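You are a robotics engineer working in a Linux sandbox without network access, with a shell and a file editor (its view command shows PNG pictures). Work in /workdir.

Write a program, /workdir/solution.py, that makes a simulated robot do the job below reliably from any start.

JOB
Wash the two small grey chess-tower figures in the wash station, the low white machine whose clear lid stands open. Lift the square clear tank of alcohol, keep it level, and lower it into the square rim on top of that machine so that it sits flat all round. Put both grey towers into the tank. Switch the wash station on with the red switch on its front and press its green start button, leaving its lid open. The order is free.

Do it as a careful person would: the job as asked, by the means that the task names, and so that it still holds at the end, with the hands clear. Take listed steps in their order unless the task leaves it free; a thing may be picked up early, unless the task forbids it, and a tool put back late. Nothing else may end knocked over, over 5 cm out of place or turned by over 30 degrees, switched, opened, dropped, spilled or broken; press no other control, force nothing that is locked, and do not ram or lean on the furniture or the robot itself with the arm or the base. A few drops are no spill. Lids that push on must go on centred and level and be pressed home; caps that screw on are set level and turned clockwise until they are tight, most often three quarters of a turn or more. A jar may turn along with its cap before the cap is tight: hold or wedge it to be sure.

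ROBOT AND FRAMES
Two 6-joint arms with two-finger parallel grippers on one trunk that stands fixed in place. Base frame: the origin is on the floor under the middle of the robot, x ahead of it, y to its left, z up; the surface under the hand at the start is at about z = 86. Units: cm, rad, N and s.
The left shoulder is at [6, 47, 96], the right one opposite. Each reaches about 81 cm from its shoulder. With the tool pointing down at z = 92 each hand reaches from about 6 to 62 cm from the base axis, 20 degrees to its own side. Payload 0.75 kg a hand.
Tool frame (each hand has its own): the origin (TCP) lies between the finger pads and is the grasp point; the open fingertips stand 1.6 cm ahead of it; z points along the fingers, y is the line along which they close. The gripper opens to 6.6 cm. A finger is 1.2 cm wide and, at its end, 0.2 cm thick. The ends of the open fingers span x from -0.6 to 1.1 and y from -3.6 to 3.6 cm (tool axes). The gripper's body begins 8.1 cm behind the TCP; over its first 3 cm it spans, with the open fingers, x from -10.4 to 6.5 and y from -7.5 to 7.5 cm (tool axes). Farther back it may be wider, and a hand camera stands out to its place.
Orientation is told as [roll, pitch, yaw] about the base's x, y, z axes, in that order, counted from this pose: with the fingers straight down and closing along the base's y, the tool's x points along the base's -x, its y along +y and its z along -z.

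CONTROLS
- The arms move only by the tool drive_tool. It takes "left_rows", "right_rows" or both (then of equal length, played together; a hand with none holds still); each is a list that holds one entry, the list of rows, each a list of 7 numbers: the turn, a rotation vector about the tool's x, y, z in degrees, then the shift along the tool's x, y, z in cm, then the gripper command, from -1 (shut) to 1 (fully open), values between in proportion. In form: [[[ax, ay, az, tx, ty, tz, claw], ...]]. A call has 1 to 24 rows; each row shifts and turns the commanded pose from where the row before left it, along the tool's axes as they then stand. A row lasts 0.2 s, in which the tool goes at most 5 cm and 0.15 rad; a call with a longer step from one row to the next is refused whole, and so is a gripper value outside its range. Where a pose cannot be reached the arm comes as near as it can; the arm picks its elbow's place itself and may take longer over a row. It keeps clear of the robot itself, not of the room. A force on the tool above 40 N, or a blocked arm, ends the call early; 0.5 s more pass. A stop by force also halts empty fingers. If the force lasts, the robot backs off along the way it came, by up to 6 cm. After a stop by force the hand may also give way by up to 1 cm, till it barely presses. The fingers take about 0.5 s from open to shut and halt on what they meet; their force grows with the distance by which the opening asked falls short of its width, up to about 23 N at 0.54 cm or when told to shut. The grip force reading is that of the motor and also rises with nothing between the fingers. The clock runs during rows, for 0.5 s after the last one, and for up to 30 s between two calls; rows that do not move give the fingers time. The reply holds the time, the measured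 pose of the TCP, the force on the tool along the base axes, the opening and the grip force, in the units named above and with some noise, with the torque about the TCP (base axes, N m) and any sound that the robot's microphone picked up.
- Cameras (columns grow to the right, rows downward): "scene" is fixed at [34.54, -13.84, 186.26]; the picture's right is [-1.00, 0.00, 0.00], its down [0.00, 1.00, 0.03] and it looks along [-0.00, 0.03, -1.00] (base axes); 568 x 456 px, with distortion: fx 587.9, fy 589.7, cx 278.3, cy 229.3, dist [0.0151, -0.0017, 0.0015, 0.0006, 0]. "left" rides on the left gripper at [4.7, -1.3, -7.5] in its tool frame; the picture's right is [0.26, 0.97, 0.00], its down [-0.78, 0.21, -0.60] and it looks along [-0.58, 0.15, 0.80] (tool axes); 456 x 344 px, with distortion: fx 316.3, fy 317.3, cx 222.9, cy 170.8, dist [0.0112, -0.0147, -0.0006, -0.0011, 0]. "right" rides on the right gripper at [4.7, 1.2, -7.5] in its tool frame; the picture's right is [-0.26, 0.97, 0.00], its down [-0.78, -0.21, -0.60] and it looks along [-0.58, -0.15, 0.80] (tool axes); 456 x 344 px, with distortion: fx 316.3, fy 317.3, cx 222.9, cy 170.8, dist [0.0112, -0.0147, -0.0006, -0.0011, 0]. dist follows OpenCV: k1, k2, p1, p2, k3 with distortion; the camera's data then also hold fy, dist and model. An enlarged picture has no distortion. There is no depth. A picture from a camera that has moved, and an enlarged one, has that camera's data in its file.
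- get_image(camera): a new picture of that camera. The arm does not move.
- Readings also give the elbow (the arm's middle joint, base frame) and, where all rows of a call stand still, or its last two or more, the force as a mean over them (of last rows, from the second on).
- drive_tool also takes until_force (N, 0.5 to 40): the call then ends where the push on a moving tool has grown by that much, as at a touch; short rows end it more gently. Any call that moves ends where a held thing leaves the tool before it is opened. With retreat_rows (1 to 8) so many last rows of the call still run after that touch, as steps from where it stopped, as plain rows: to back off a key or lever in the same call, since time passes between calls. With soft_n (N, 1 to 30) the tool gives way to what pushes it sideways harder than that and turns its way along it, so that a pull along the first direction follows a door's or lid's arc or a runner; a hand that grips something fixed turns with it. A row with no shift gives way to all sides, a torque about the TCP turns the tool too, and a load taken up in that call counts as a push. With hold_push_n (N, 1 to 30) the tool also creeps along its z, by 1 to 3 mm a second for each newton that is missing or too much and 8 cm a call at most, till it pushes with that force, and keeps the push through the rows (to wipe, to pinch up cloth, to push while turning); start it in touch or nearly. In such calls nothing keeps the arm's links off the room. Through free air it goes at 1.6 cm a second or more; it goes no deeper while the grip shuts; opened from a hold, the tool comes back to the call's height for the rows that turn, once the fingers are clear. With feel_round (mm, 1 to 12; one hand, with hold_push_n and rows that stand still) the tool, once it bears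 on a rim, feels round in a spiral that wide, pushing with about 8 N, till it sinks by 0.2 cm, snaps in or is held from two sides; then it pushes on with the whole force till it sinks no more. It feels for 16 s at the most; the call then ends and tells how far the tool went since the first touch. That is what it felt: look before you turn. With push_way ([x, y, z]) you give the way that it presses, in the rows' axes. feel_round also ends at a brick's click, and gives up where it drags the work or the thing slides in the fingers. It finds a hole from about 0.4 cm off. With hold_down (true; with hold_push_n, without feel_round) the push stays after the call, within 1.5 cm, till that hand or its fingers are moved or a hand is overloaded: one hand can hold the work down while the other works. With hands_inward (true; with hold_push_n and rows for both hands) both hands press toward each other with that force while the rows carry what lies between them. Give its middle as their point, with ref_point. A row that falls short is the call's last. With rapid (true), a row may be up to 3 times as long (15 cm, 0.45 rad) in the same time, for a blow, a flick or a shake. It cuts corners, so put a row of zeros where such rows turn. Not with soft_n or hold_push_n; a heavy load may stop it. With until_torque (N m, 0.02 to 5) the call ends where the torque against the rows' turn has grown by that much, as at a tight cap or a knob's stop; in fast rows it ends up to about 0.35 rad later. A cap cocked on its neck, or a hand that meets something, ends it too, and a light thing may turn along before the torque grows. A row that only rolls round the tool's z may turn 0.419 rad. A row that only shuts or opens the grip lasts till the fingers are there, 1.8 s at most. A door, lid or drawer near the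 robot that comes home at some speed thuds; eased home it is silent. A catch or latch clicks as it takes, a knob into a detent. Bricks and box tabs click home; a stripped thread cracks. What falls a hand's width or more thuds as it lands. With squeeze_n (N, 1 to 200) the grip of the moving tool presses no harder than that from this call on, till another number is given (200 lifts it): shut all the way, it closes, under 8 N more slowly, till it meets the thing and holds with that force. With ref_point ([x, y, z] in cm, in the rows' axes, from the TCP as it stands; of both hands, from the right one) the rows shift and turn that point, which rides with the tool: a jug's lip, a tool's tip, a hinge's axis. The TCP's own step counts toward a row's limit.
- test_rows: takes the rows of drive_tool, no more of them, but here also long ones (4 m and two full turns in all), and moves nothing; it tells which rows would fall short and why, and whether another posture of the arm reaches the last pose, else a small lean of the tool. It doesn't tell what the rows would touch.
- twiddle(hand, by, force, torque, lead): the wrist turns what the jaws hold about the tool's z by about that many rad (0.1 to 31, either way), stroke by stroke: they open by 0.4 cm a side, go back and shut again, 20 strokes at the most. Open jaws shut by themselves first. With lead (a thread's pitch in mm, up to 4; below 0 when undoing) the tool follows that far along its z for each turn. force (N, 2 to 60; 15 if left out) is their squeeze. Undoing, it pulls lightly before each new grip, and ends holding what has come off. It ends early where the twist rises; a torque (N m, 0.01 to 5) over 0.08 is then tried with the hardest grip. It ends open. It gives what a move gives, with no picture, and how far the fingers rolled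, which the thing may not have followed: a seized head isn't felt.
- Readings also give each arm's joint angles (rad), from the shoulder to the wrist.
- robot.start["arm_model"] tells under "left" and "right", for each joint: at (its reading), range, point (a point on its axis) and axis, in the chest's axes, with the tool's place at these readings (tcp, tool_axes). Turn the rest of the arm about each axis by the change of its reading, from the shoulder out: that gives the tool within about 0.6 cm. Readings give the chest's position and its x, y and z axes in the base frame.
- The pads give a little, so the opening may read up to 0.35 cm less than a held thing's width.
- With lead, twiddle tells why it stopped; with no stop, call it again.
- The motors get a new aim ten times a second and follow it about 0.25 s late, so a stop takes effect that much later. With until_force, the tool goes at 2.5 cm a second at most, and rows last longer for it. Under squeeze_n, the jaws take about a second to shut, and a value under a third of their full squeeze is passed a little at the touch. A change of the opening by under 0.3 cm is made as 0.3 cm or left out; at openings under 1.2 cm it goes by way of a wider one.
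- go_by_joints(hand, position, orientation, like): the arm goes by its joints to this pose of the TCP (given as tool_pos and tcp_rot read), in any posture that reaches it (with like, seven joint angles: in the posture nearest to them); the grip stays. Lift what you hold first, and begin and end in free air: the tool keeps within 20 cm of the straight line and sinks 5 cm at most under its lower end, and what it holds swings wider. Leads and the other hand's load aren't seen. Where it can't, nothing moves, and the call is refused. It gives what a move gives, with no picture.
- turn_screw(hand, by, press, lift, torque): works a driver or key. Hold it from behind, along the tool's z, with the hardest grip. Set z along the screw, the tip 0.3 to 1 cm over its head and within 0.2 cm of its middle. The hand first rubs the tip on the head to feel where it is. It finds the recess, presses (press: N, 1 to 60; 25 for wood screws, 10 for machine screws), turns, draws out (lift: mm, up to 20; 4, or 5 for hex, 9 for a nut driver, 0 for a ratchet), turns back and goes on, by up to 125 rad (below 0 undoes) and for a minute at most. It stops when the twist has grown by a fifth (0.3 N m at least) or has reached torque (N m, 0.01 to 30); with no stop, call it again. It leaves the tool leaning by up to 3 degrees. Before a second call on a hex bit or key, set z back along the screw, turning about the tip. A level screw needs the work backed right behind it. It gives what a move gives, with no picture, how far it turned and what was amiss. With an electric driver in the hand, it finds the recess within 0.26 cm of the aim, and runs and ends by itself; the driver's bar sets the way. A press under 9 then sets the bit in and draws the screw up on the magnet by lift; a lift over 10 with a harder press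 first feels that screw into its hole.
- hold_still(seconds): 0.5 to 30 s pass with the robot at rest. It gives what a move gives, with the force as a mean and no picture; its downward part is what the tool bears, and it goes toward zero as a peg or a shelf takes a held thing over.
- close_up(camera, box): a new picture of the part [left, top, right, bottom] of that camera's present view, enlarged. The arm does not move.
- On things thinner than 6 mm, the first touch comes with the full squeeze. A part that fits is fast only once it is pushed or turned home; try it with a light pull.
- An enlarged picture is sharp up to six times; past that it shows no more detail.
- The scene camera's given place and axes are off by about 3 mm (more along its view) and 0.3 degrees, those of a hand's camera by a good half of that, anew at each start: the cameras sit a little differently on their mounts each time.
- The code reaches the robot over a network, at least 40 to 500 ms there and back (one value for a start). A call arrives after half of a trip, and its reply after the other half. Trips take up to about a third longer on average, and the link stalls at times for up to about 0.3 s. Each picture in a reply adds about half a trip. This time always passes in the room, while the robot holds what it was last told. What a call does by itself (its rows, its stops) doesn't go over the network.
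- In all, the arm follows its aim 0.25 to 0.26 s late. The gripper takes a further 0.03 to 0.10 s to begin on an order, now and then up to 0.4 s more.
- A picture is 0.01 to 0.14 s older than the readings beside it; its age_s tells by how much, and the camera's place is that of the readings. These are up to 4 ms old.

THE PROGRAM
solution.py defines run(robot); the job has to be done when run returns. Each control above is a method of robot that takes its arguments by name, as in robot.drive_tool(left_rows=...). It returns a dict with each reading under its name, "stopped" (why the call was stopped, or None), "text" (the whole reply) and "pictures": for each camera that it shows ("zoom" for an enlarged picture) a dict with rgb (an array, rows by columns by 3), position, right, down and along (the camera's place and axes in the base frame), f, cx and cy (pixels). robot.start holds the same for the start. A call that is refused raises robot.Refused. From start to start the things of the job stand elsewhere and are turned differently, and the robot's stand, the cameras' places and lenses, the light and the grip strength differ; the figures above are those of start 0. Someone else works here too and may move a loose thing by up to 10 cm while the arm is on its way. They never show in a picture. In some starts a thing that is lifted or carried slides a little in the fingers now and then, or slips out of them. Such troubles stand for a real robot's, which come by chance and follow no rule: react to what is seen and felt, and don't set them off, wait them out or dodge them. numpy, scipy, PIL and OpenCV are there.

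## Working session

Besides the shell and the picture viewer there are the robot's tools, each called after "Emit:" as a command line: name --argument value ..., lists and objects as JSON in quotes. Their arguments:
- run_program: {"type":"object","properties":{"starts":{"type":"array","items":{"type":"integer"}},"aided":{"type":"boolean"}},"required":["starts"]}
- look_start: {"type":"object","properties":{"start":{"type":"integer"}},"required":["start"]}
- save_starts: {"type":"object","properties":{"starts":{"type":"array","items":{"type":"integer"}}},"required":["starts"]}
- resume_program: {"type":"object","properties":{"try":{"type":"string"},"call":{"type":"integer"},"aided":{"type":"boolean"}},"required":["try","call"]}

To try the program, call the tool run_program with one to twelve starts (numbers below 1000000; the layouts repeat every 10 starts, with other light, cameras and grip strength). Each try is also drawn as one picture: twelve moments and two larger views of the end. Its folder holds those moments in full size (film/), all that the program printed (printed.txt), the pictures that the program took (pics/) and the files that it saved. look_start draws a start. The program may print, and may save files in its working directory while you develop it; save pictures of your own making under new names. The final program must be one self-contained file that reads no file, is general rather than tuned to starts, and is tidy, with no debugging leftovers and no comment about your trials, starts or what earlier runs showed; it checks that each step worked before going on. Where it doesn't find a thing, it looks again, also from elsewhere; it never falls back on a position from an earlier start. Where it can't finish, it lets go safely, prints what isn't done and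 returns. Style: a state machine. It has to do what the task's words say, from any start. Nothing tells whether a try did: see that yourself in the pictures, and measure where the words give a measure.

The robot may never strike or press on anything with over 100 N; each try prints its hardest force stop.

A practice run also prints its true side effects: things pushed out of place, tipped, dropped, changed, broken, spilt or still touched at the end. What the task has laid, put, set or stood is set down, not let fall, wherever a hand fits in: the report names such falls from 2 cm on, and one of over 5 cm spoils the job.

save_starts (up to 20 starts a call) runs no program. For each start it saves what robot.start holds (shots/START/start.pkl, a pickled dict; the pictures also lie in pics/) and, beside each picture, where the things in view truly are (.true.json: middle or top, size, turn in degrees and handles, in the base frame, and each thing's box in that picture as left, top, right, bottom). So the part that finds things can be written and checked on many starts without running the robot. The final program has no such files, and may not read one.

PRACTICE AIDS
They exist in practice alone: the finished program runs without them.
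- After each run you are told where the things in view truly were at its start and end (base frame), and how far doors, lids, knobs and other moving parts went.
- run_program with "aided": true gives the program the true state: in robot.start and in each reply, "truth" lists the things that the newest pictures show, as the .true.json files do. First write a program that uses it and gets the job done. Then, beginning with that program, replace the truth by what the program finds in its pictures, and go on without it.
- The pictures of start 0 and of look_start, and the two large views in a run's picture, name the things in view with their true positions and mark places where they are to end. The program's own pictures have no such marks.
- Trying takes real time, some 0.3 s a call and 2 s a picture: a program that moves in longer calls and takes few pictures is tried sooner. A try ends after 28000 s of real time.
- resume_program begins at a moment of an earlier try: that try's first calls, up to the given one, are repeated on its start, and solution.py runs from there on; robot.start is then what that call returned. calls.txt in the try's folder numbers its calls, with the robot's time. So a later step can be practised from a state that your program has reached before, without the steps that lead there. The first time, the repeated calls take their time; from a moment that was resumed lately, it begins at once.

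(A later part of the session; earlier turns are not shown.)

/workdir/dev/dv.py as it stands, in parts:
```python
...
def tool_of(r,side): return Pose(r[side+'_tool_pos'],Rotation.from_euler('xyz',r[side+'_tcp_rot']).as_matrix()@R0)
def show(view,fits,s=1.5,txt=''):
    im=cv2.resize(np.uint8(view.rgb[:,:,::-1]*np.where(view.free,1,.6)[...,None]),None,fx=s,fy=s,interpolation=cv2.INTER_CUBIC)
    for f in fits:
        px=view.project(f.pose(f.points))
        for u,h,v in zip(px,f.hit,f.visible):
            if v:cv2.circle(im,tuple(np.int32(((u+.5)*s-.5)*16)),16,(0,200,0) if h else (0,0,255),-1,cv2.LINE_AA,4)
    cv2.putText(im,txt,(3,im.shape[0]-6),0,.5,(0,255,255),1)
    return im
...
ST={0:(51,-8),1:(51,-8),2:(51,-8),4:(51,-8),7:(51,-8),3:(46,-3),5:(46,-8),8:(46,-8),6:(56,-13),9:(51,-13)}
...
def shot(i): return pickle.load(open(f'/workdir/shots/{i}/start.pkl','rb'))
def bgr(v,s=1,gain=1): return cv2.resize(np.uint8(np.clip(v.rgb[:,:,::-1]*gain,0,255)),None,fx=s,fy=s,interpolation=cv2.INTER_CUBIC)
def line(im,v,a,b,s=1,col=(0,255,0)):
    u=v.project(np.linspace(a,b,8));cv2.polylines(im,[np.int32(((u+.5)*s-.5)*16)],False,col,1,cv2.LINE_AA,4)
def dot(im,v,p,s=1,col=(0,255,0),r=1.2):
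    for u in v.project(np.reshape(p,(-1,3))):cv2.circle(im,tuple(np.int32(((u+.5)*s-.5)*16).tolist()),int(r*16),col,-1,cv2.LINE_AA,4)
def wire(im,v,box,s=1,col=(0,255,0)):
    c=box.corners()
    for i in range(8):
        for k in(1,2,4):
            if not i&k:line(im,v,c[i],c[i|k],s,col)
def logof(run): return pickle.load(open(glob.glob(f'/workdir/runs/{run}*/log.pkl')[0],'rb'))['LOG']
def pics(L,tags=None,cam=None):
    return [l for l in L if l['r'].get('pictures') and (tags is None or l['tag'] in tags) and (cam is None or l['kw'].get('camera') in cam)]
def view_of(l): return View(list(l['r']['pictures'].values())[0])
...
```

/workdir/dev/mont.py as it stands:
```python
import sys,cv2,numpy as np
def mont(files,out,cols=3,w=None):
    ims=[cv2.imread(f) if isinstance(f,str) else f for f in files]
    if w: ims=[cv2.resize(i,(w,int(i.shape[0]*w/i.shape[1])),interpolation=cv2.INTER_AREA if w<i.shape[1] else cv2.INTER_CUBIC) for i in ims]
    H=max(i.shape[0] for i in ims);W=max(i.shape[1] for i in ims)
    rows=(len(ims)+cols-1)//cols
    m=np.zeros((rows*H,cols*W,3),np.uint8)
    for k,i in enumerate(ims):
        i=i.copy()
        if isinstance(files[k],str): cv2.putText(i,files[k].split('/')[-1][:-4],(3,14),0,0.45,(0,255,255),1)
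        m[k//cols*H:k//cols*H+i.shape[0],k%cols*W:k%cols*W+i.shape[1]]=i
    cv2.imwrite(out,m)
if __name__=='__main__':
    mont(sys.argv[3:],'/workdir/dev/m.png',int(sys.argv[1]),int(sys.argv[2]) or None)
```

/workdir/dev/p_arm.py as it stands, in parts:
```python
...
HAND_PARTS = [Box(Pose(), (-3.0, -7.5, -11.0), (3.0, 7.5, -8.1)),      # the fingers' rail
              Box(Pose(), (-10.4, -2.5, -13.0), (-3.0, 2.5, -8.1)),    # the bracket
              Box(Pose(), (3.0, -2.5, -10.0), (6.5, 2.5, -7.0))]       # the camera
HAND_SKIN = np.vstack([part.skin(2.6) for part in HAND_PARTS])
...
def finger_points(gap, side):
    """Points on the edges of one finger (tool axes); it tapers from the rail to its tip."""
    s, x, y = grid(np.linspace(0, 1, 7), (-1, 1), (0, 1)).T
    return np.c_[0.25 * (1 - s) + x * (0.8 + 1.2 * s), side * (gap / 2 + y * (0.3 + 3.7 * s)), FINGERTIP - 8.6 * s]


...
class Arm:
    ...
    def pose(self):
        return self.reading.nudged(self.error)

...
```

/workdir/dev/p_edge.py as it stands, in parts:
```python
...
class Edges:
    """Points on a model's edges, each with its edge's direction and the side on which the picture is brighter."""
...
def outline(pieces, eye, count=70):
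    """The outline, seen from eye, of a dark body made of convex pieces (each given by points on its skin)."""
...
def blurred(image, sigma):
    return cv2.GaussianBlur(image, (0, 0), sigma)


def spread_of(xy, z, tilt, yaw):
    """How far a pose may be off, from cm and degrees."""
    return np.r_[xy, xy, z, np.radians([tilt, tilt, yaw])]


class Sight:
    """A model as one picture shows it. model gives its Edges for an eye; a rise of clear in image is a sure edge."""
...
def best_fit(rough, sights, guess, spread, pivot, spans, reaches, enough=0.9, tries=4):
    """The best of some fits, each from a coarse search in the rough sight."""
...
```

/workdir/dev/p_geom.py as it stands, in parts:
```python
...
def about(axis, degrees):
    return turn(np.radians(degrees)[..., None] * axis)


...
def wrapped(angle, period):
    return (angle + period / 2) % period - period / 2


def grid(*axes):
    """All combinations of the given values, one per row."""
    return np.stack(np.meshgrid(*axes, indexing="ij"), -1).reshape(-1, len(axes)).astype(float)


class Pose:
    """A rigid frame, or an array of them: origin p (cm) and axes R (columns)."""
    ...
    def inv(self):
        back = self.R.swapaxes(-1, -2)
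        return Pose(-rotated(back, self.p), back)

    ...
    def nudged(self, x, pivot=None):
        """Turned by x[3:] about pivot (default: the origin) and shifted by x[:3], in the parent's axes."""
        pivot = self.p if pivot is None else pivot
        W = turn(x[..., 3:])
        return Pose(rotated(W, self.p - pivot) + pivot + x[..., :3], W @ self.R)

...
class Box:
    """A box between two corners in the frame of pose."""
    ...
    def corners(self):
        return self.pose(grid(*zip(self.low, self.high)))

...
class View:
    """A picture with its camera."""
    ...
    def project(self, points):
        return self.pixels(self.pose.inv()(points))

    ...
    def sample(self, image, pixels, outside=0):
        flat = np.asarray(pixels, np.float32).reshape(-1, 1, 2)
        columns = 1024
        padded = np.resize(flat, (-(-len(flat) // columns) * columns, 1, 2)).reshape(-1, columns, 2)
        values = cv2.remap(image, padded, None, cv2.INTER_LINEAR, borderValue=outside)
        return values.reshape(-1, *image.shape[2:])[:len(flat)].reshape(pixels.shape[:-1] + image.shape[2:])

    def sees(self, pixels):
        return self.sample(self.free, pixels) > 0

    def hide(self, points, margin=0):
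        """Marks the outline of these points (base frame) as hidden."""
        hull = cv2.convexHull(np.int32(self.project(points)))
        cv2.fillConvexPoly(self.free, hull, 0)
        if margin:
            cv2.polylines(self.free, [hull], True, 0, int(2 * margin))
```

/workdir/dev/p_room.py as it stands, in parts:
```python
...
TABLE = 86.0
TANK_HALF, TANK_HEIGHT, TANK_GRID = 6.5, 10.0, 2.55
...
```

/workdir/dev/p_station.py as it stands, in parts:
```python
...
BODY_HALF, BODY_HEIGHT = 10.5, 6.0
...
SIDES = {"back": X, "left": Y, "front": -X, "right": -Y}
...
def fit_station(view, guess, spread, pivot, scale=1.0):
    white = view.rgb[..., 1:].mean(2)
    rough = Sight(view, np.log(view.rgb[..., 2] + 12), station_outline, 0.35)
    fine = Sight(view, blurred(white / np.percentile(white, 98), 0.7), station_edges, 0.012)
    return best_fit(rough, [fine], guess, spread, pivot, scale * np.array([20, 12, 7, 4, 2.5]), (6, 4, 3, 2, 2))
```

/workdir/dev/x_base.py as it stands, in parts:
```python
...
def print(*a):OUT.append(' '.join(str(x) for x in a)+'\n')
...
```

```bash
cd /workdir/dev
cat > p_scene.py <<'E'


# ---------------------------------------------------------------- finding things on the table

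TOWER_PROFILE = [(0, 1.65), (0.6, 1.65), (1.3, 1.15), (3.7, 0.97), (3.85, 1.4), (4.55, 1.4), (4.6, 1.3), (5.25, 1.3)]
LYING = Pose((-2.4, 0, 1.65), about(Y, 93.5))
LIQUID_HEIGHT = 7.5
REACHED_X, REACHED_Y = (15, 80), (-60, 60)


def ring(radius, z, count=32):
    angles = np.linspace(0, 2 * np.pi, count, endpoint=False)
    return np.c_[radius * np.cos(angles), radius * np.sin(angles), np.full(count, z)]


def square(half, z, count=7):
    """Points round a square."""
    side = np.c_[np.linspace(-half, half, count, endpoint=False), np.full(count, half), np.full(count, z)]
    return np.vstack(Pose(R=about(Z, np.arange(4) * 90))(side))


def places(xs, ys, z, yaws=(0,)):
    """Level poses on a grid."""
    x, y, yaw = grid(xs, ys, yaws).T
    return Pose(np.c_[x, y, np.full(len(x), z)], about(Z, yaw))


def mean_at(view, image, poses, points, unseen):
    """For each pose: the mean of image over the points; those out of sight count as unseen."""
    pixels = view.pixels((view.pose.inv() @ poses)(points))
    return np.where(view.sees(pixels), view.sample(image, pixels), unseen).mean(-1)


def warmth(view, sigma=0.8):
    """How much redder than blue: high on wood, low on all that is grey or white."""
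    soft = blurred(view.rgb, sigma)
    return np.log((soft[..., 0] + 8) / (soft[..., 2] + 8))


def wood_warmth(view, warm):
    pixels = view.project(places(np.arange(*REACHED_X), np.arange(*REACHED_Y), TABLE).p)
    values = view.sample(warm, pixels)[view.sees(pixels)]
    light = view.sample(view.rgb[..., 1], pixels)[view.sees(pixels)]
    return np.median(values[(values > 0.3) & (values < 0.9) & (light > np.percentile(light, 40))])


def spot_station(view):
    """Roughly: the white square of the station's size."""
    blue = blurred(view.rgb[..., 2], 1.0)
    white = np.clip(blue / np.percentile(blue, 98), 0.5, 0.85)
    poses = places(np.arange(*REACHED_X, 1.5), np.arange(*REACHED_Y, 1.5), TABLE + BODY_HEIGHT, np.arange(-45, 45, 9))
    inside = np.vstack([square(9, -0.3, 6), square(4, 0, 2)])
    mark = mean_at(view, white, poses, inside, 0.65) - mean_at(view, white, poses, square(12.5, -2, 6), 0.6)
    return poses[mark.argmax()]


def table_front(view, station):
    """The x, in the station's frame, at which the bright table top ends."""
    xs = np.arange(-45, -12, 0.5)
    pixels = view.project(station(places(xs, np.arange(-30, 31), -BODY_HEIGHT).p)).reshape(len(xs), -1, 2)
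    light, seen = np.log(view.sample(blurred(view.rgb[..., 0], 1.0), pixels) + 12), view.sees(pixels)
    rise = np.clip(light[3:] - light[:-3], -0.5, 0.5) * (seen[3:] & seen[:-3])
    return xs[np.flatnonzero(rise.mean(1) > 0.6 * rise.mean(1).max())[-1]] + 0.5


MACHINES = {"printer": dict(hood=(10.2, 8.0, 30.0), red=True), "curing chamber": dict(hood=(10.2, 7.0, 20.0), red=False)}


def find_machine(view, station, hood, red):
    """The pose of a machine beside the station, by its red or amber hood (half width, bottom, top); or None."""
    half, bottom, top = hood
    warm, soft = warmth(view, 1.5), np.log(blurred(view.rgb, 1.5) + 8)
    amber = (soft[..., 1] - soft[..., 2]) > 0.35 * warm
    mask = np.uint8((warm > wood_warmth(view, warm) + 0.4) & (amber != red))
    mask = cv2.morphologyEx(mask, cv2.MORPH_OPEN, np.ones((7, 7), np.uint8))
    mask = cv2.morphologyEx(mask, cv2.MORPH_CLOSE, np.ones((25, 25), np.uint8))
    evidence = np.where(mask, 1, -2).astype(np.float32)
    points = np.vstack([square(half, z, 5) for z in np.linspace(bottom, top, 4)])
    best = Pose((0, 0, -BODY_HEIGHT))
    for xs, ys in ((np.arange(-30, 31, 2), np.arange(-80, 81, 2)), (np.arange(-2, 2.1, 0.25),) * 2):
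        poses = best @ places(xs, ys, 0)
        mark = mean_at(view, evidence, station @ poses, points, 0)
        best = poses[mark.argmax()]
    return station @ best if mark.max() > 0.03 else None


def liquid_outline(eye):
    return outline([np.vstack([square(TANK_HALF - 0.15, z, 20) for z in np.linspace(0.3, LIQUID_HEIGHT, 8)])], eye, 90)


def spot_tank(view, station, front):
    """Roughly: the grey square of the tank's size on the table."""
    warm, light = warmth(view, 1.5), blurred(view.rgb[..., 1], 1.5)
    light /= np.percentile(light, 98)
    grey = np.clip((wood_warmth(view, warm) - warm) / 0.25, 0, 1) * (light > 0.2) * (light < 0.8)
    poses = station @ places(np.arange(front + 4, 25), np.arange(-50, 51), -BODY_HEIGHT, np.arange(-45, 45, 15))
    poses = poses[np.abs(station.inv()(poses.p)[:, :2]).max(1) > BODY_HALF + TANK_HALF - 1]
    inside = np.vstack([square(5.2, 4, 4), square(2.5, 4, 2)])
    mark = mean_at(view, grey, poses, inside, 0.4) - 0.7 * mean_at(view, grey, poses, square(8.5, 4, 5), 0.3)
    return poses[mark.argmax()] if mark.max() > 0.35 else None


def fit_tank(view, guess, spread, pivot):
    """The tank on the table, by its liquid's grey against the wood."""
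    cm = view.f[0] / np.linalg.norm(guess(5 * Z) - view.pose.p)
    warm = warmth(view, 1.2)
    return best_fit(Sight(view, warm, liquid_outline, 0.22), [Sight(view, warm, liquid_outline, 0.02)],
                    guess, spread, pivot, cm * np.array([1.6, 0.9, 0.5, 0.3]), cm * np.array([0.5, 0.35, 0.35]), 0.7, 2)


def tower_outline(eye):
    return outline([np.vstack([ring(r, z) for z, r in np.linspace(low, high, 4)])
                    for low, high in zip(TOWER_PROFILE, TOWER_PROFILE[1:])], eye)
E
cat > c7.py <<'E'
from dv import *
ims=[]
for i in range(20):
    t0=time.time();st=shot(i);v=View(st['pictures']['scene']);sx,sy=ST[i%10]
    for side in('left','right'):
        T=tool_of(st,side);v.hide(T(np.vstack([HAND_SKIN,finger_points(6.6,1),finger_points(6.6,-1)])),4)
    G=spot_station(v);t1=time.time();f=fit_station(v,G,spread_of(1,.01,.01,4),G.p,.3);S=f.pose;fr=table_front(v,S);t2=time.time()
    M={k:find_machine(v,S,**m) for k,m in MACHINES.items()};t3=time.time();K=spot_tank(v,S,fr);t4=time.time();g=K and fit_tank(v,K,spread_of(1,.01,.01,6),K.p)
    print(i,G.p[:2]-[sx,sy],'%.0f'%G.yaw,S.p[:2]-[sx,sy],'%.1f %.2f'%(S.yaw,f.share),fr,[m and S.inv()(m.p)[:2] for m in M.values()],K and (S.inv()(K.p)[:2],K.yaw.round(),S.inv()(g.pose.p)[:2]-[-4,-21],g.pose.yaw.round(1),g.share.round(2)),np.diff([t0,t1,t2,t3,t4,time.time()]).round(1))
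    im=show(v,[f]+[g]*bool(g),1,str(i))
    for k,m in M.items():
        if m:h,b,t=MACHINES[k]['hood'];wire(im,v,Box(m,(-h,-h,b),(h,h,t)))
    ims.append(im)
mont(ims,'m.png',5,390)
E
python c7.py | sed 's/np.float64//g;s/array//g'
```

```text
0 [0.  0.5] 0 [ 0.2  -0.04] -0.3 1.00 -20.5 [None, None] (([ -3.5, -21. ]), (-0.0), ([0.46, 0.27]), (-1.3), (0.75)) [0.9 0.2 0.2 0.4 0.2]
1 [ 0. -1.] 0 [-0.2  -1.06] 0.4 0.85 -20.5 [([ -0.25, -67.75]), ([-0. , 40.5])] (([ -3.5, -26. ]), (0.0), ([ 0.14, -5.18]), (0.7), (0.33)) [0.7 0.7 0.2 0.4 0.3]
2 [ 0. -1.] 0 [-0.33 -0.27] -0.0 1.00 -21.0 [([  6.25, -66.  ]), ([-1.5, 44. ])] (([ -3., -21.]), (-0.0), ([ 0.91, -2.07]), (1.2), (0.49)) [0.7 0.2 0.2 0.3 0.2]
3 [0.5 0. ] 0 [-0.29 -0.51] -0.1 0.84 -20.5 [([ -0.25, -52.  ]), ([-0.5 , 45.25])] (([ -3.5, -21. ]), (-0.0), ([ 0.13, -0.09]), (0.3), (0.81)) [0.7 0.6 0.2 0.3 0.2]
4 [ 0. -1.] 0 [-0.47 -1.27] 0.1 0.97 -20.5 [None, ([ 0.  , 44.25])] (([ -3.5, -21. ]), (0.0), ([0.17, 0.09]), (-0.5), (0.87)) [0.7 0.2 0.2 0.4 0.2]
5 [ 0.5 -1. ] 0 [-0.04 -0.48] -0.1 0.95 -20.5 [([  0.25, -58.75]), ([-0.25, 40.25])] (([ -3.5, -23. ]), (-0.0), ([0.24, 0.15]), (-0.3), (0.79)) [0.6 0.1 0.2 0.2 0.1]
6 [ 1.  -0.5] 0 [ 0.29 -0.02] 0.1 0.97 -20.5 [([  1.25, -59.5 ]), ([-1. , 38.5])] (([ -4.5, -22. ]), (0.0), ([ 0.19, -2.13]), (0.7), (0.68)) [0.7 0.2 0.2 0.3 0.3]
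7 [ 0. -1.] 0 [-0.63 -0.2 ] 0.0 0.84 -20.5 [([  0.  , -56.75]), ([-0.5, 42. ])] (([ -3.5, -22. ]), (0.0), ([ 0.16, -1.28]), (0.2), (0.81)) [0.7 0.9 0.2 0.4 0.2]
8 [0.5 0.5] 0 [-0.02  0.52] 0.1 0.97 -20.5 [([  4.25, -61.25]), ([-3. , 53.5])] (([ -3.5, -21. ]), (0.0), ([ 0.14, -1.36]), (-1.9), (0.68)) [0.8 0.2 0.2 0.3 0.3]
9 [ 1.5 -0.5] 0 [ 0.87 -0.55] -0.3 0.94 -20.5 [([ -0.75, -56.  ]), ([-0.25, 42.  ])] (([ -3.5, -22. ]), (-0.0), ([ 0.18, -1.08]), (-0.0), (0.89)) [0.7 0.2 0.2 0.3 0.1]
10 [0.  0.5] 0 [-0.41  0.39] -0.1 0.99 -21.0 [([  5.  , -60.25]), ([-2.5 , 44.75])] (([ -3., -20.]), (-0.0), ([0.41, 0.17]), (1.8), (0.56)) [0.5 0.1 0.1 0.2 0.2]
11 [ 0. -1.] 0 [-0.66 -0.59] 0.3 0.97 -20.5 [([  1.  , -56.75]), ([-0.25, 42.5 ])] (([ -3.5, -22. ]), (0.0), ([ 0.24, -1.21]), (0.5), (0.88)) [0.6 0.1 0.1 0.3 0.2]
12 [ 0. -1.] 0 [-0.12 -0.68] 0.0 0.99 -20.5 [([  0.25, -49.  ]), None] (([ -3.5, -21. ]), (0.0), ([0.19, 0.  ]), (-0.3), (0.94)) [0.7 0.2 0.2 0.3 0.1]
13 [-1.  0.] 0 [-0.56 -0.19] 0.2 0.83 -20.5 [([ -3.25, -55.25]), ([-0.75, 43.75])] (([ -4.5, -23. ]), (0.0), ([-0.05, -1.  ]), (0.2), (0.86)) [0.7 0.7 0.2 0.3 0.1]
14 [0.  0.5] 0 [-0.22  0.2 ] -0.1 0.99 -21.0 [([ 13., -61.]), ([ 5.5, 50. ])] (([ -3., -21.]), (-0.0), ([0.35, 0.27]), (0.6), (0.64)) [0.6 0.2 0.2 0.3 0.3]
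15 [0.5 0.5] 0 [0.06 0.6 ] 0.2 1.00 -21.0 [([ 14.5, -66.5]), ([ 4.25, 37.75])] (([ -3., -19.]), (30.0), ([1.14, 0.57]), (28.6), (0.22)) [0.7 0.2 0.2 0.3 0.3]
16 [-0.5 -0.5] 0 [-0.11  0.23] -0.0 0.89 -20.5 [([  1.  , -57.75]), ([-0.5, 40.5])] (([ -4.5, -22. ]), (-0.0), ([ 0.19, -1.35]), (0.4), (0.81)) [0.7 0.5 0.2 0.3 0.1]
17 [0.  0.5] 0 [-0.14 -0.04] -0.0 1.00 -20.5 [([  4., -62.]), ([ 1.5 , 39.25])] (([ -3.5, -21. ]), (-0.0), ([0.4 , 0.14]), (4.3), (0.56)) [0.6 0.1 0.2 0.3 0.2]
18 [ 0.5 -1. ] 0 [ 0.24 -0.03] 0.1 0.98 -20.5 [([  2.25, -62.  ]), ([ 0. , 39.5])] (([ -3.5, -21. ]), (0.0), ([ 0.15, -1.43]), (-2.2), (0.69)) [0.6 0.1 0.2 0.3 0.2]
19 [ 1.5 -0.5] 0 [0.55 0.15] 0.1 1.00 -20.5 [([  6.25, -62.  ]), ([ 1.5, 40.5])] (([ -3.5, -21. ]), (0.0), ([0.38, 0.2 ]), (0.1), (0.43)) [0.6 0.1 0.1 0.3 0.2]
```

View /workdir/dev/m.png

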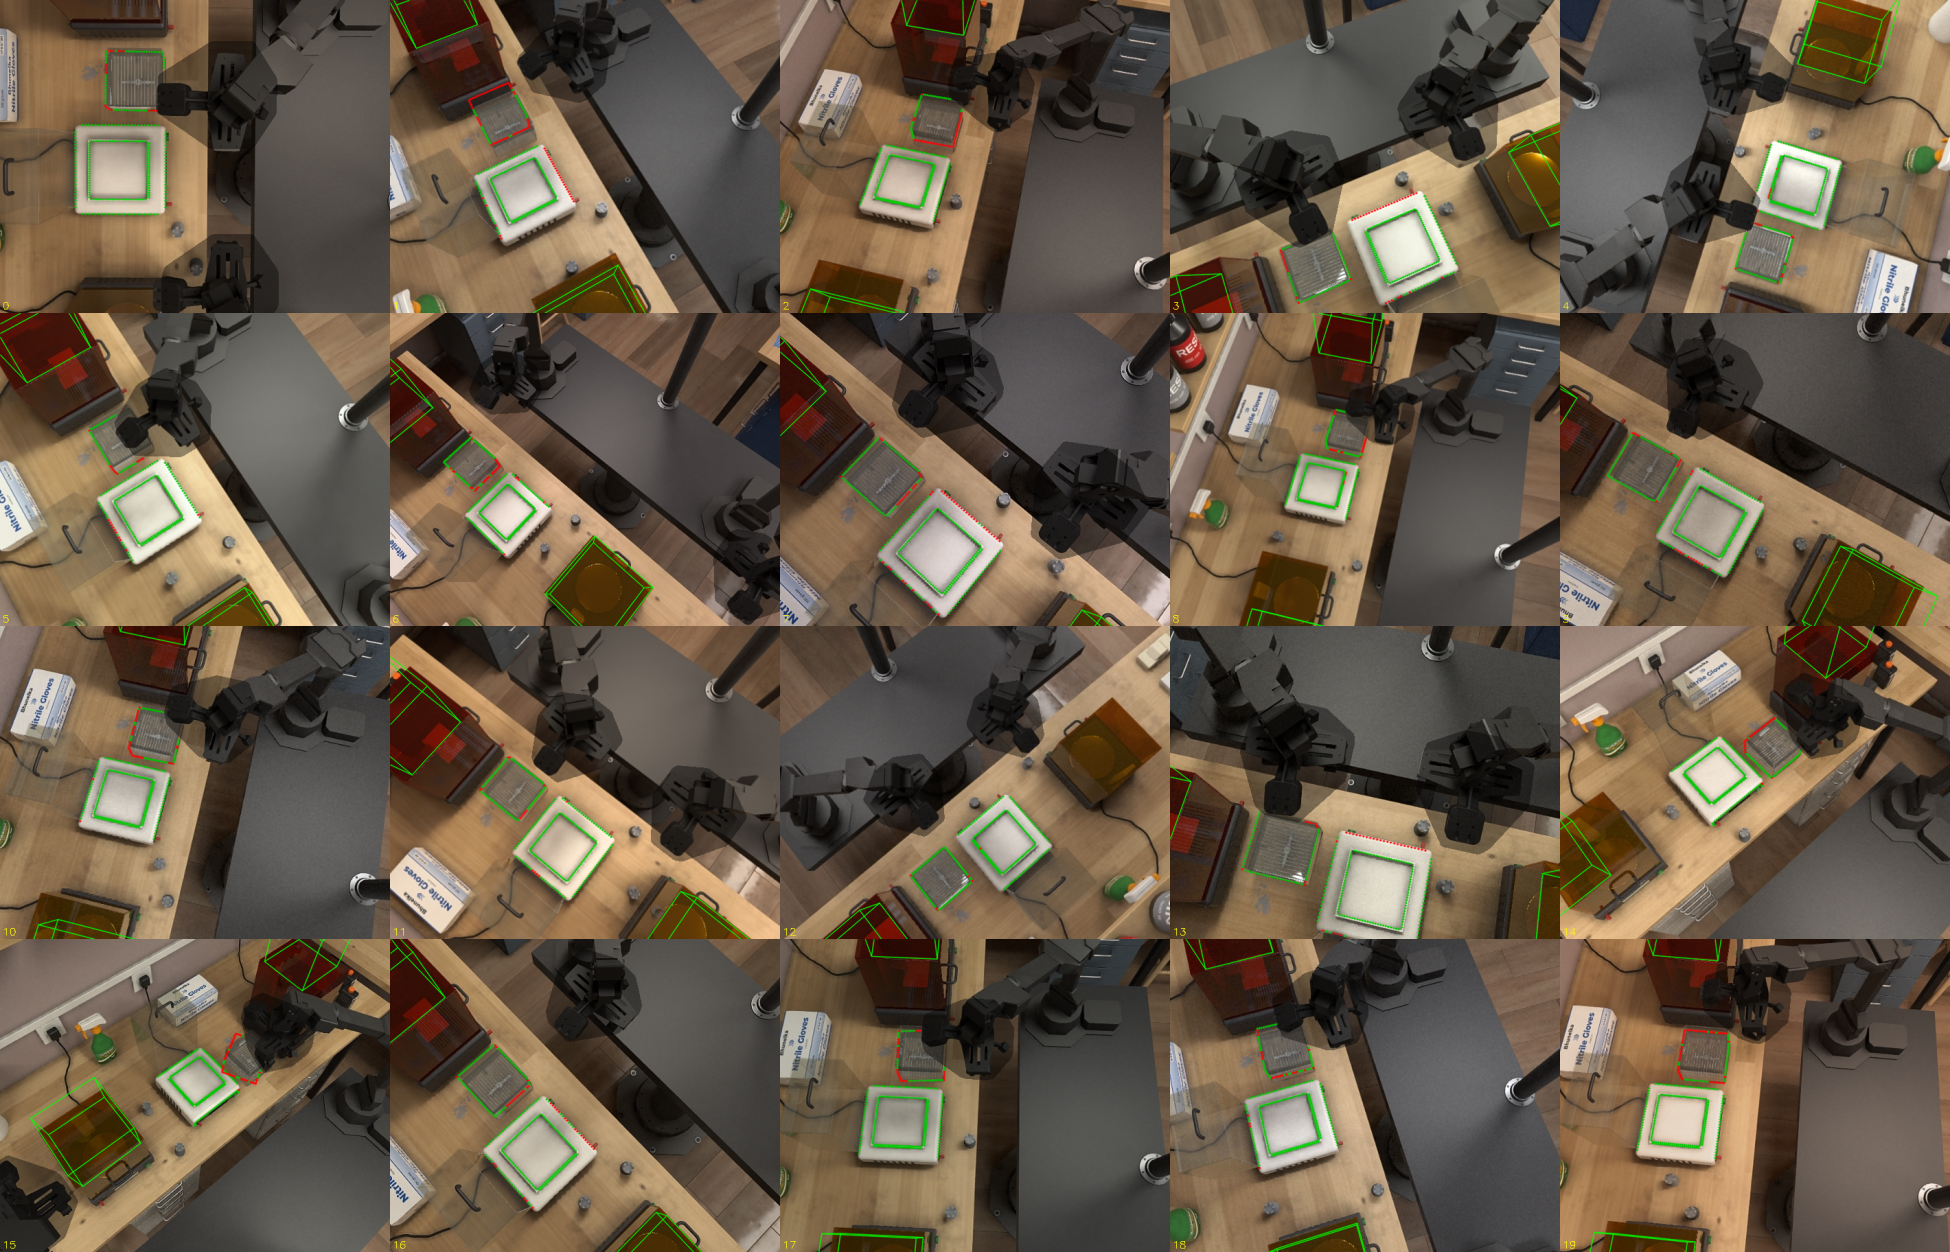

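```bash
cd /workdir/dev; cat > c8.py <<'E'
from dv import *
ims=[]
def panel(v,K,s):
    w=warmth(v,.6*max(1,3/s));u=v.project(K([[0,0,5]]))[0];r=int(v.f[0]/np.linalg.norm(K.p-v.pose.p)*13)
    for k,im in enumerate((bgr(v,s,1.3),cv2.resize(cv2.cvtColor(np.uint8(np.clip(w*400-10,0,255)),cv2.COLOR_GRAY2BGR),None,fx=s,fy=s,interpolation=cv2.INTER_CUBIC))):
        if k:
            for z,h,c in((0,6.5,(0,0,255)),(7.5,6.2,(0,255,0)),(10,6.5,(255,128,0))):dot(im,v,K(square(h,z,5)),s,c,1.6*r*s/160)
        im=cv2.copyMakeBorder(im,900,900,900,900,0);c=np.int32(u*s)+900;ims.append(im[c[1]-r*s:c[1]+r*s,c[0]-r*s:c[0]+r*s])
for i in(1,14,16,19,13,6):
    v=View(shot(i)['pictures']['scene']);G=Pose([*ST[i%10],92]);S=fit_station(v,G,spread_of(1,.01,.01,1),G.p,.3).pose;panel(v,S@Pose([-4,-21,-6]),4)
P={l['n']:l for l in pics(logof('011'))}
panel(view_of(P[5]),Pose([47+.95,-34-.55,86]),2);panel(view_of(P[123]),Pose([46.7+.95,-34.2-.55,86],about(Z,-1)),2)
l={l['n']:l for l in pics(logof('009_start4'))}[7];v=view_of(l);T=tool_of(l['last'],'right');v.pose=T.nudged(np.r_[.2,0,-.3,.012,-.035,0])@T.inv()@v.pose;K=Pose([47,-29,86]);w=warmth(v,1)
im=cv2.cvtColor(np.uint8(np.clip(w*400-10,0,255)),cv2.COLOR_GRAY2BGR)
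for z,h,c in((0,6.5,(0,0,255)),(7.5,6.2,(0,255,0)),(10,6.5,(255,128,0))):dot(im,v,K(square(h,z,10)),1,c,2)
ims+=[bgr(v),im]
mont(ims,'m.png',6,320)
E
python c8.py
```

```text
(no output)
```

View /workdir/dev/m.png

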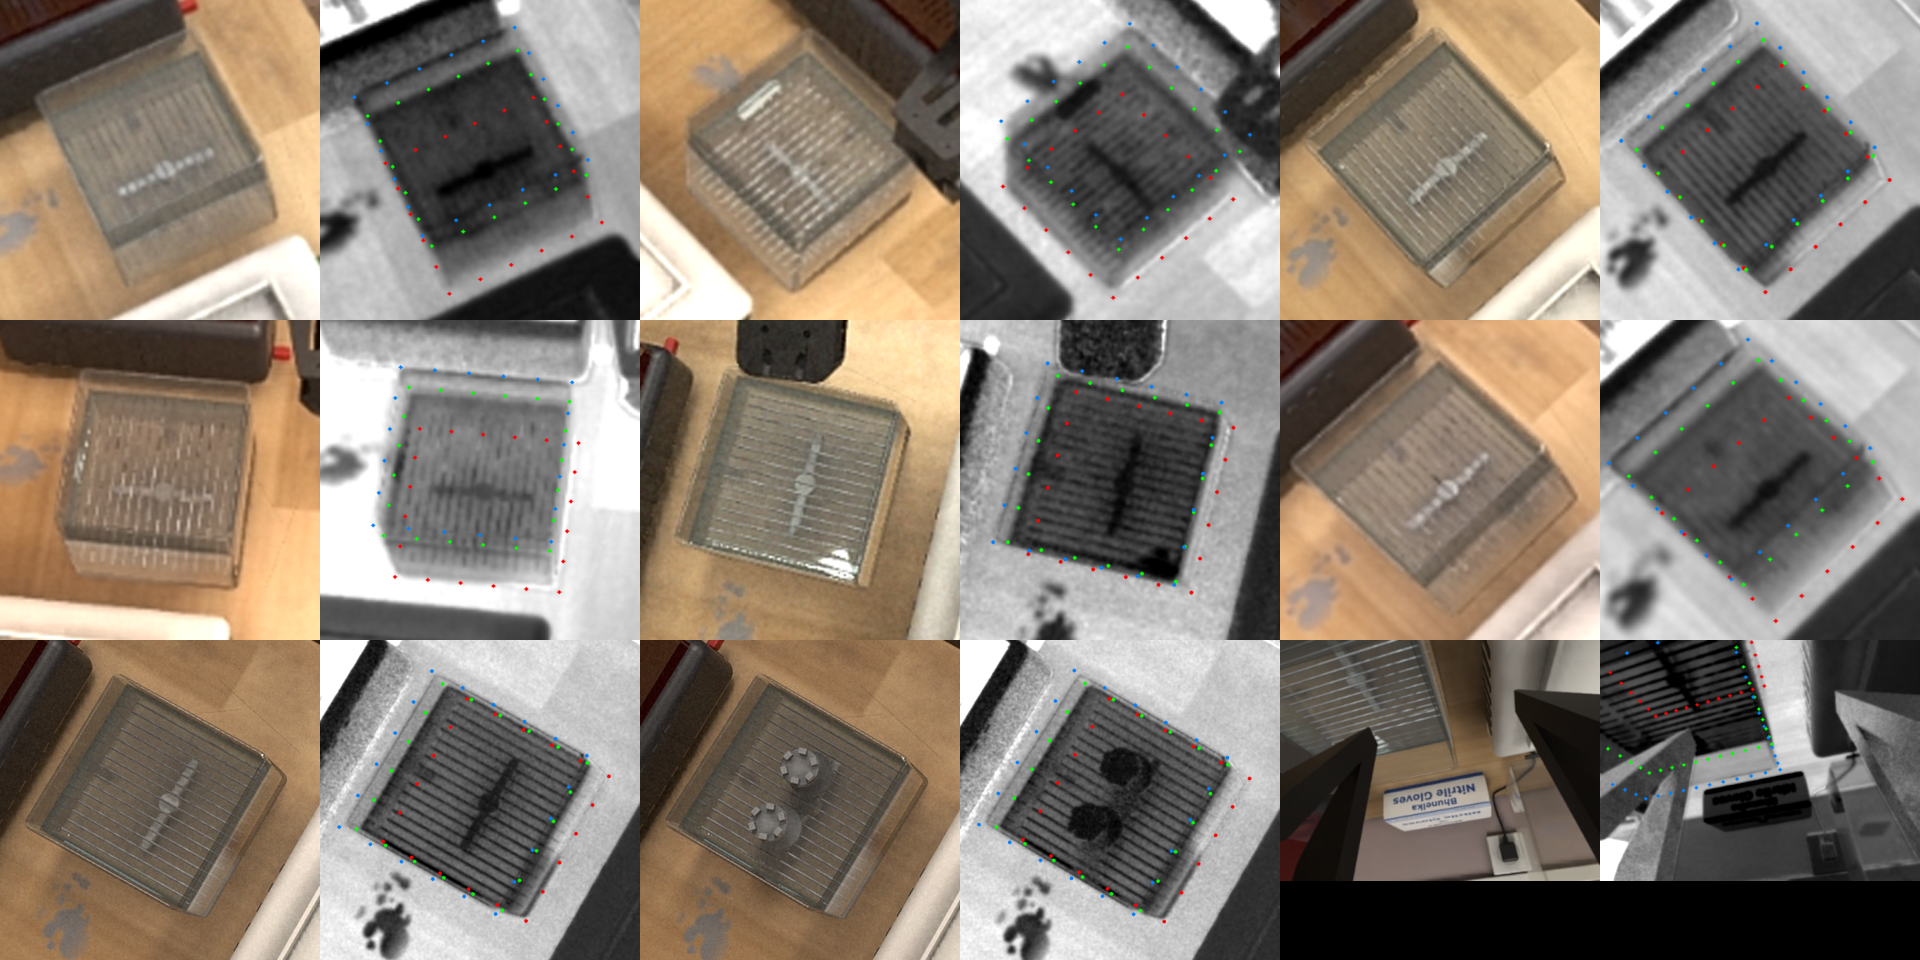

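```bash
cd /workdir/dev; python - <<'E'
s=open('p_scene.py').read()
a=s.index('MACHINES =');b=s.index('def spot_tank')
s=s[:a]+'''def find_machine(view, station, front, height, red):
    """The box of a machine beside the station, known by its dark body and its red or amber hood; or None."""
    soft, warm = np.log(blurred(view.rgb, 1.5) + 8), warmth(view, 1.5)
    wood = on_wood(view, warm)
    hood = (warm > wood(warm) + 0.4) & ((soft[..., 1] - soft[..., 2] < 0.35 * warm) == red)
    dark = (soft[..., 2] < wood(soft[..., 2]) - 0.5) | (warm > wood(warm) + 0.4)
    dark = cv2.morphologyEx(np.uint8(dark), cv2.MORPH_CLOSE, np.ones((9, 9), np.uint8))
    evidence = np.where(dark, 1 + hood, -4).astype(np.float32)
    points = np.vstack([square(MACHINE_HALF, z, 6) for z in np.linspace(0.5, height, 6)])
    poses = station @ places(np.arange(front + MACHINE_HALF + 3, 30, 2), np.arange(-70, 71, 2), -BODY_HEIGHT)
    poses = poses[mean_at(view, np.float32(hood), poses, points, 0) > 0.01]
    if not len(poses.p):
        return None
    poses = poses[mean_at(view, evidence, poses, points, 0).argmax()] @ places(*[np.arange(-2, 2.1, 0.25)] * 2, 0)
    mark = mean_at(view, evidence, poses, points, 0)
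    return Box(poses[mark.argmax()], (-MACHINE_HALF, -MACHINE_HALF, 0), (MACHINE_HALF, MACHINE_HALF, height)) if mark.max() > 0.1 else None


def liquid_edges(eye):
    edges = Edges()
    for name, out in SIDES.items():
        edges.line(name, out * LIQUID_HALF + Z * LIQUID_LEVEL, np.cross(Z, out) * (LIQUID_HALF - 0.7), out)
    return edges


'''+s[b:]
a=s.index('def wood_warmth');b=s.index('def spot_station')
s=s[:a]+'''def on_wood(view, warm):
    """A function that gives an image's usual value on the bare table."""
    pixels = view.project(places(np.arange(*REACHED_X), np.arange(*REACHED_Y), TABLE).p)
    pixels = pixels[view.sees(pixels)]
    values, light = view.sample(warm, pixels), view.sample(view.rgb[..., 1], pixels)
    pixels = pixels[(values > 0.3) & (values < 0.9) & (light > np.percentile(light, 40))]
    return lambda image: np.median(view.sample(image, pixels))


'''+s[b:]
s=s.replace('wood_warmth(view, warm) - warm','on_wood(view, warm)(warm) - warm').replace('LIQUID_HEIGHT = 7.5','LIQUID_LEVEL, LIQUID_HALF = 6.8, 6.15\nMACHINE_HALF = 10.6\nMIX=.5')
a=s.index('def fit_tank');b=s.index('def tower_outline')
s=s[:a]+'''def fit_tank(view, guess, spread, pivot):
    """The tank on the table, by its liquid's grey against the wood."""
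    cm = view.f[0] / np.linalg.norm(guess(LIQUID_LEVEL * Z) - view.pose.p)
    soft = max(0.8, 0.06 * cm)
    image = warmth(view, soft) + MIX * np.log(blurred(view.rgb[..., 1], soft) + 8)
    return best_fit(Sight(view, image, liquid_edges, 0.25), [Sight(view, image, liquid_edges, 0.015 / soft)],
                    guess, spread, pivot, cm * np.array([1.6, 0.9, 0.5, 0.3]), cm * np.array([0.6, 0.4, 0.4]), 0.85, 2)


'''+s[b:]
s=s.replace('inside = np.vstack([square(5.2, 4, 4), square(2.5, 4, 2)])','inside = np.vstack([square(5.2, LIQUID_LEVEL, 4), square(2.5, LIQUID_LEVEL, 2)])').replace('square(8.5, 4, 5)','square(8, LIQUID_LEVEL, 5)')
open('p_scene.py','w').write(s)
E
cat > c9.py <<'E'
from dv import *
import dv
C=[]
for i in range(20):
    st=shot(i);v=View(st['pictures']['scene'])
    for side in('left','right'):
        T=tool_of(st,side);[v.hide(T(b.corners()),4) for b in HAND_PARTS]
    G=Pose([*ST[i%10],92]);S=fit_station(v,G,spread_of(1,.01,.01,1),G.p,.3).pose;fr=table_front(v,S);K=spot_tank(v,S,fr);C.append((v,S,K))
    M=[find_machine(v,S,fr,h,r) for h,r in((30,True),(20,False))];print(i,[m and S.inv()(m.pose.p)[:2] for m in M],S.inv()(K.p)[:2],K.yaw.round())
for mix in(0,.4,.8):
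  for lev,half in((6.5,6.15),(7,6.15),(7,6.25)):
    dv.MIX,dv.LIQUID_LEVEL,dv.LIQUID_HALF=mix,lev,half;R=[]
    for v,S,K in C:
        f=fit_tank(v,K,spread_of(1,.01,.01,6),K.p);R.append([*(S.inv()(f.pose.p)[:2]-[-4,-21]),wrapped(f.pose.yaw,90),f.share])
    R=np.array(R);print(mix,lev,half,np.median(R,0),np.sort(abs(R),0)[[10,-2,-1],:3].T.ravel(),np.sort(R[:,3])[:3])
E
python c9.py | sed 's/np.float64//g;s/array//g'
```

```text
0 [None, ([-2.4 , 37.75])] [ -3.5 -21. ] -0.0
1 [([ -0.65, -54.75]), ([ -0.4, -50. ])] [ -3.5 -24. ] 0.0
2 [([  6.35, -53.5 ]), ([  7.35, -55.75])] [ -4. -19.] -0.0
3 [([  0.6, -43.5]), ([ 0.1 , 38.75])] [ -3.5 -21. ] -0.0
4 [None, ([ 0.35, 38.  ])] [ -3.5 -21. ] 0.0
5 [([  0.6 , -45.75]), ([  1.6, -45. ])] [ -3.5 -22. ] -0.0
6 [([  0.6 , -46.25]), ([ -0.65, -52.  ])] [ -3.5 -20. ] 0.0
7 [([  0.85, -43.  ]), ([  2.35, -42.75])] [ -4.5 -21. ] 0.0
8 [([  5.1, -62. ]), ([  3.1, -47. ])] [ -4.5 -19. ] 0.0
9 [([  1.6, -43. ]), ([ 8.6 , 42.75])] [ -4.5 -21. ] -0.0
10 [([  4.85, -46.  ]), ([  4.85, -45.75])] [ -4. -20.] -0.0
11 [([  0.85, -45.5 ]), ([  1.6 , -43.25])] [ -3.5 -21. ] 0.0
12 [([  0.6, -50.5]), ([ 0.35, 38.  ])] [ -3.5 -21. ] 0.0
13 [([  1.85, -43.25]), ([  1.6 , -46.25])] [ -4.5 -21. ] 0.0
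14 [([ 11.6, -59. ]), ([ 10.35, -58.5 ])] [ -4. -20.] -0.0
15 [([ 12.1, -63. ]), ([  7.6, -55. ])] [ -4. -17.] 30.0
16 [([  0.85, -43.25]), ([  2.85, -43.75])] [ -4.5 -21. ] -0.0
17 [([  3.6 , -44.75]), ([  3.85, -44.  ])] [ -3.5 -19. ] -0.0
18 [([  1.6, -46. ]), ([  2.1, -45. ])] [ -3.5 -20. ] 0.0
19 [([  4.85, -50.25]), ([  3.85, -45.25])] [ -3.5 -20. ] 0.0
0 6.5 6.15 [ 0.38 -0.24 -0.07  0.54] [ 0.39  0.46  0.49  0.42  2.65  3.13  0.21  2.17 19.21] [0.4  0.46 0.49]
0 7 6.15 [ 0.24 -0.11 -0.03  0.6 ] [ 0.28  0.41  0.46  0.26  2.83  3.28  0.2   1.78 20.71] [0.37 0.5  0.5 ]
0 7 6.25 [ 0.2  -0.   -0.13  0.71] [ 0.22  0.36  0.7   0.17  2.55  2.84  0.21  0.66 34.16] [0.49 0.53 0.55]
0.4 6.5 6.15 [ 0.28 -0.01 -0.07  0.52] [ 0.34  0.51  1.14  0.06  0.78  2.52  0.3   0.93 30.98] [0.39 0.47 0.5 ]
0.4 7 6.15 [ 0.14  0.15 -0.03  0.59] [ 0.27  0.52  0.86  0.23  0.44  2.62  0.33  1.19 32.73] [0.35 0.49 0.5 ]
0.4 7 6.25 [ 0.05  0.02 -0.05  0.75] [ 0.14  0.39  0.77  0.09  0.34  2.6   0.24  0.56 33.06] [0.4 0.5 0.5]
0.8 6.5 6.15 [-0.02 -0.01  0.03  0.56] [ 0.32  1.12  1.16  0.09  2.4   3.34  0.31  5.84 32.11] [0.35 0.39 0.44]
0.8 7 6.15 [-0.07  0.12  0.14  0.55] [ 0.26  0.79  1.01  0.21  2.92  3.59  0.22  1.74 30.22] [0.4  0.41 0.44]
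0.8 7 6.25 [0.07 0.   0.03 0.75] [ 0.15  0.41  0.42  0.08  0.94  2.01  0.23  0.64 20.22] [0.42 0.49 0.5 ]
```

```bash
cd /workdir/dev; cat > c10.py <<'E'
from dv import *
ims=[]
for i in(0,1,2,4,8,9,14,15):
    view=v=View(shot(i)['pictures']['scene']);soft, warm = np.log(blurred(view.rgb, 1.5) + 8), warmth(view, 1.5);wood=on_wood(v,warm)
    G=Pose([*ST[i%10],92]);S=fit_station(v,G,spread_of(1,.01,.01,1),G.p,.3).pose
    im=np.uint8(np.clip(np.stack([(soft[...,2]-wood(soft[...,2]))*150+200,(soft[...,1]-soft[...,2]-wood(soft[...,1]-soft[...,2]))*200+100,(soft[...,0]-soft[...,1]-wood(soft[...,0]-soft[...,1]))*200+100],-1),0,255))
    a=bgr(v,1,1.3)
    for B in(Box(S,(-10.5,-53,-6),(10.5,-32,24)),Box(S,(-10.5,27.5,-6),(10.5,48.5,14))):wire(a,v,B)
    ims+=[a,im]
mont(ims,'m.png',4,480)
E
python c10.py
```

```text
(no output)
```

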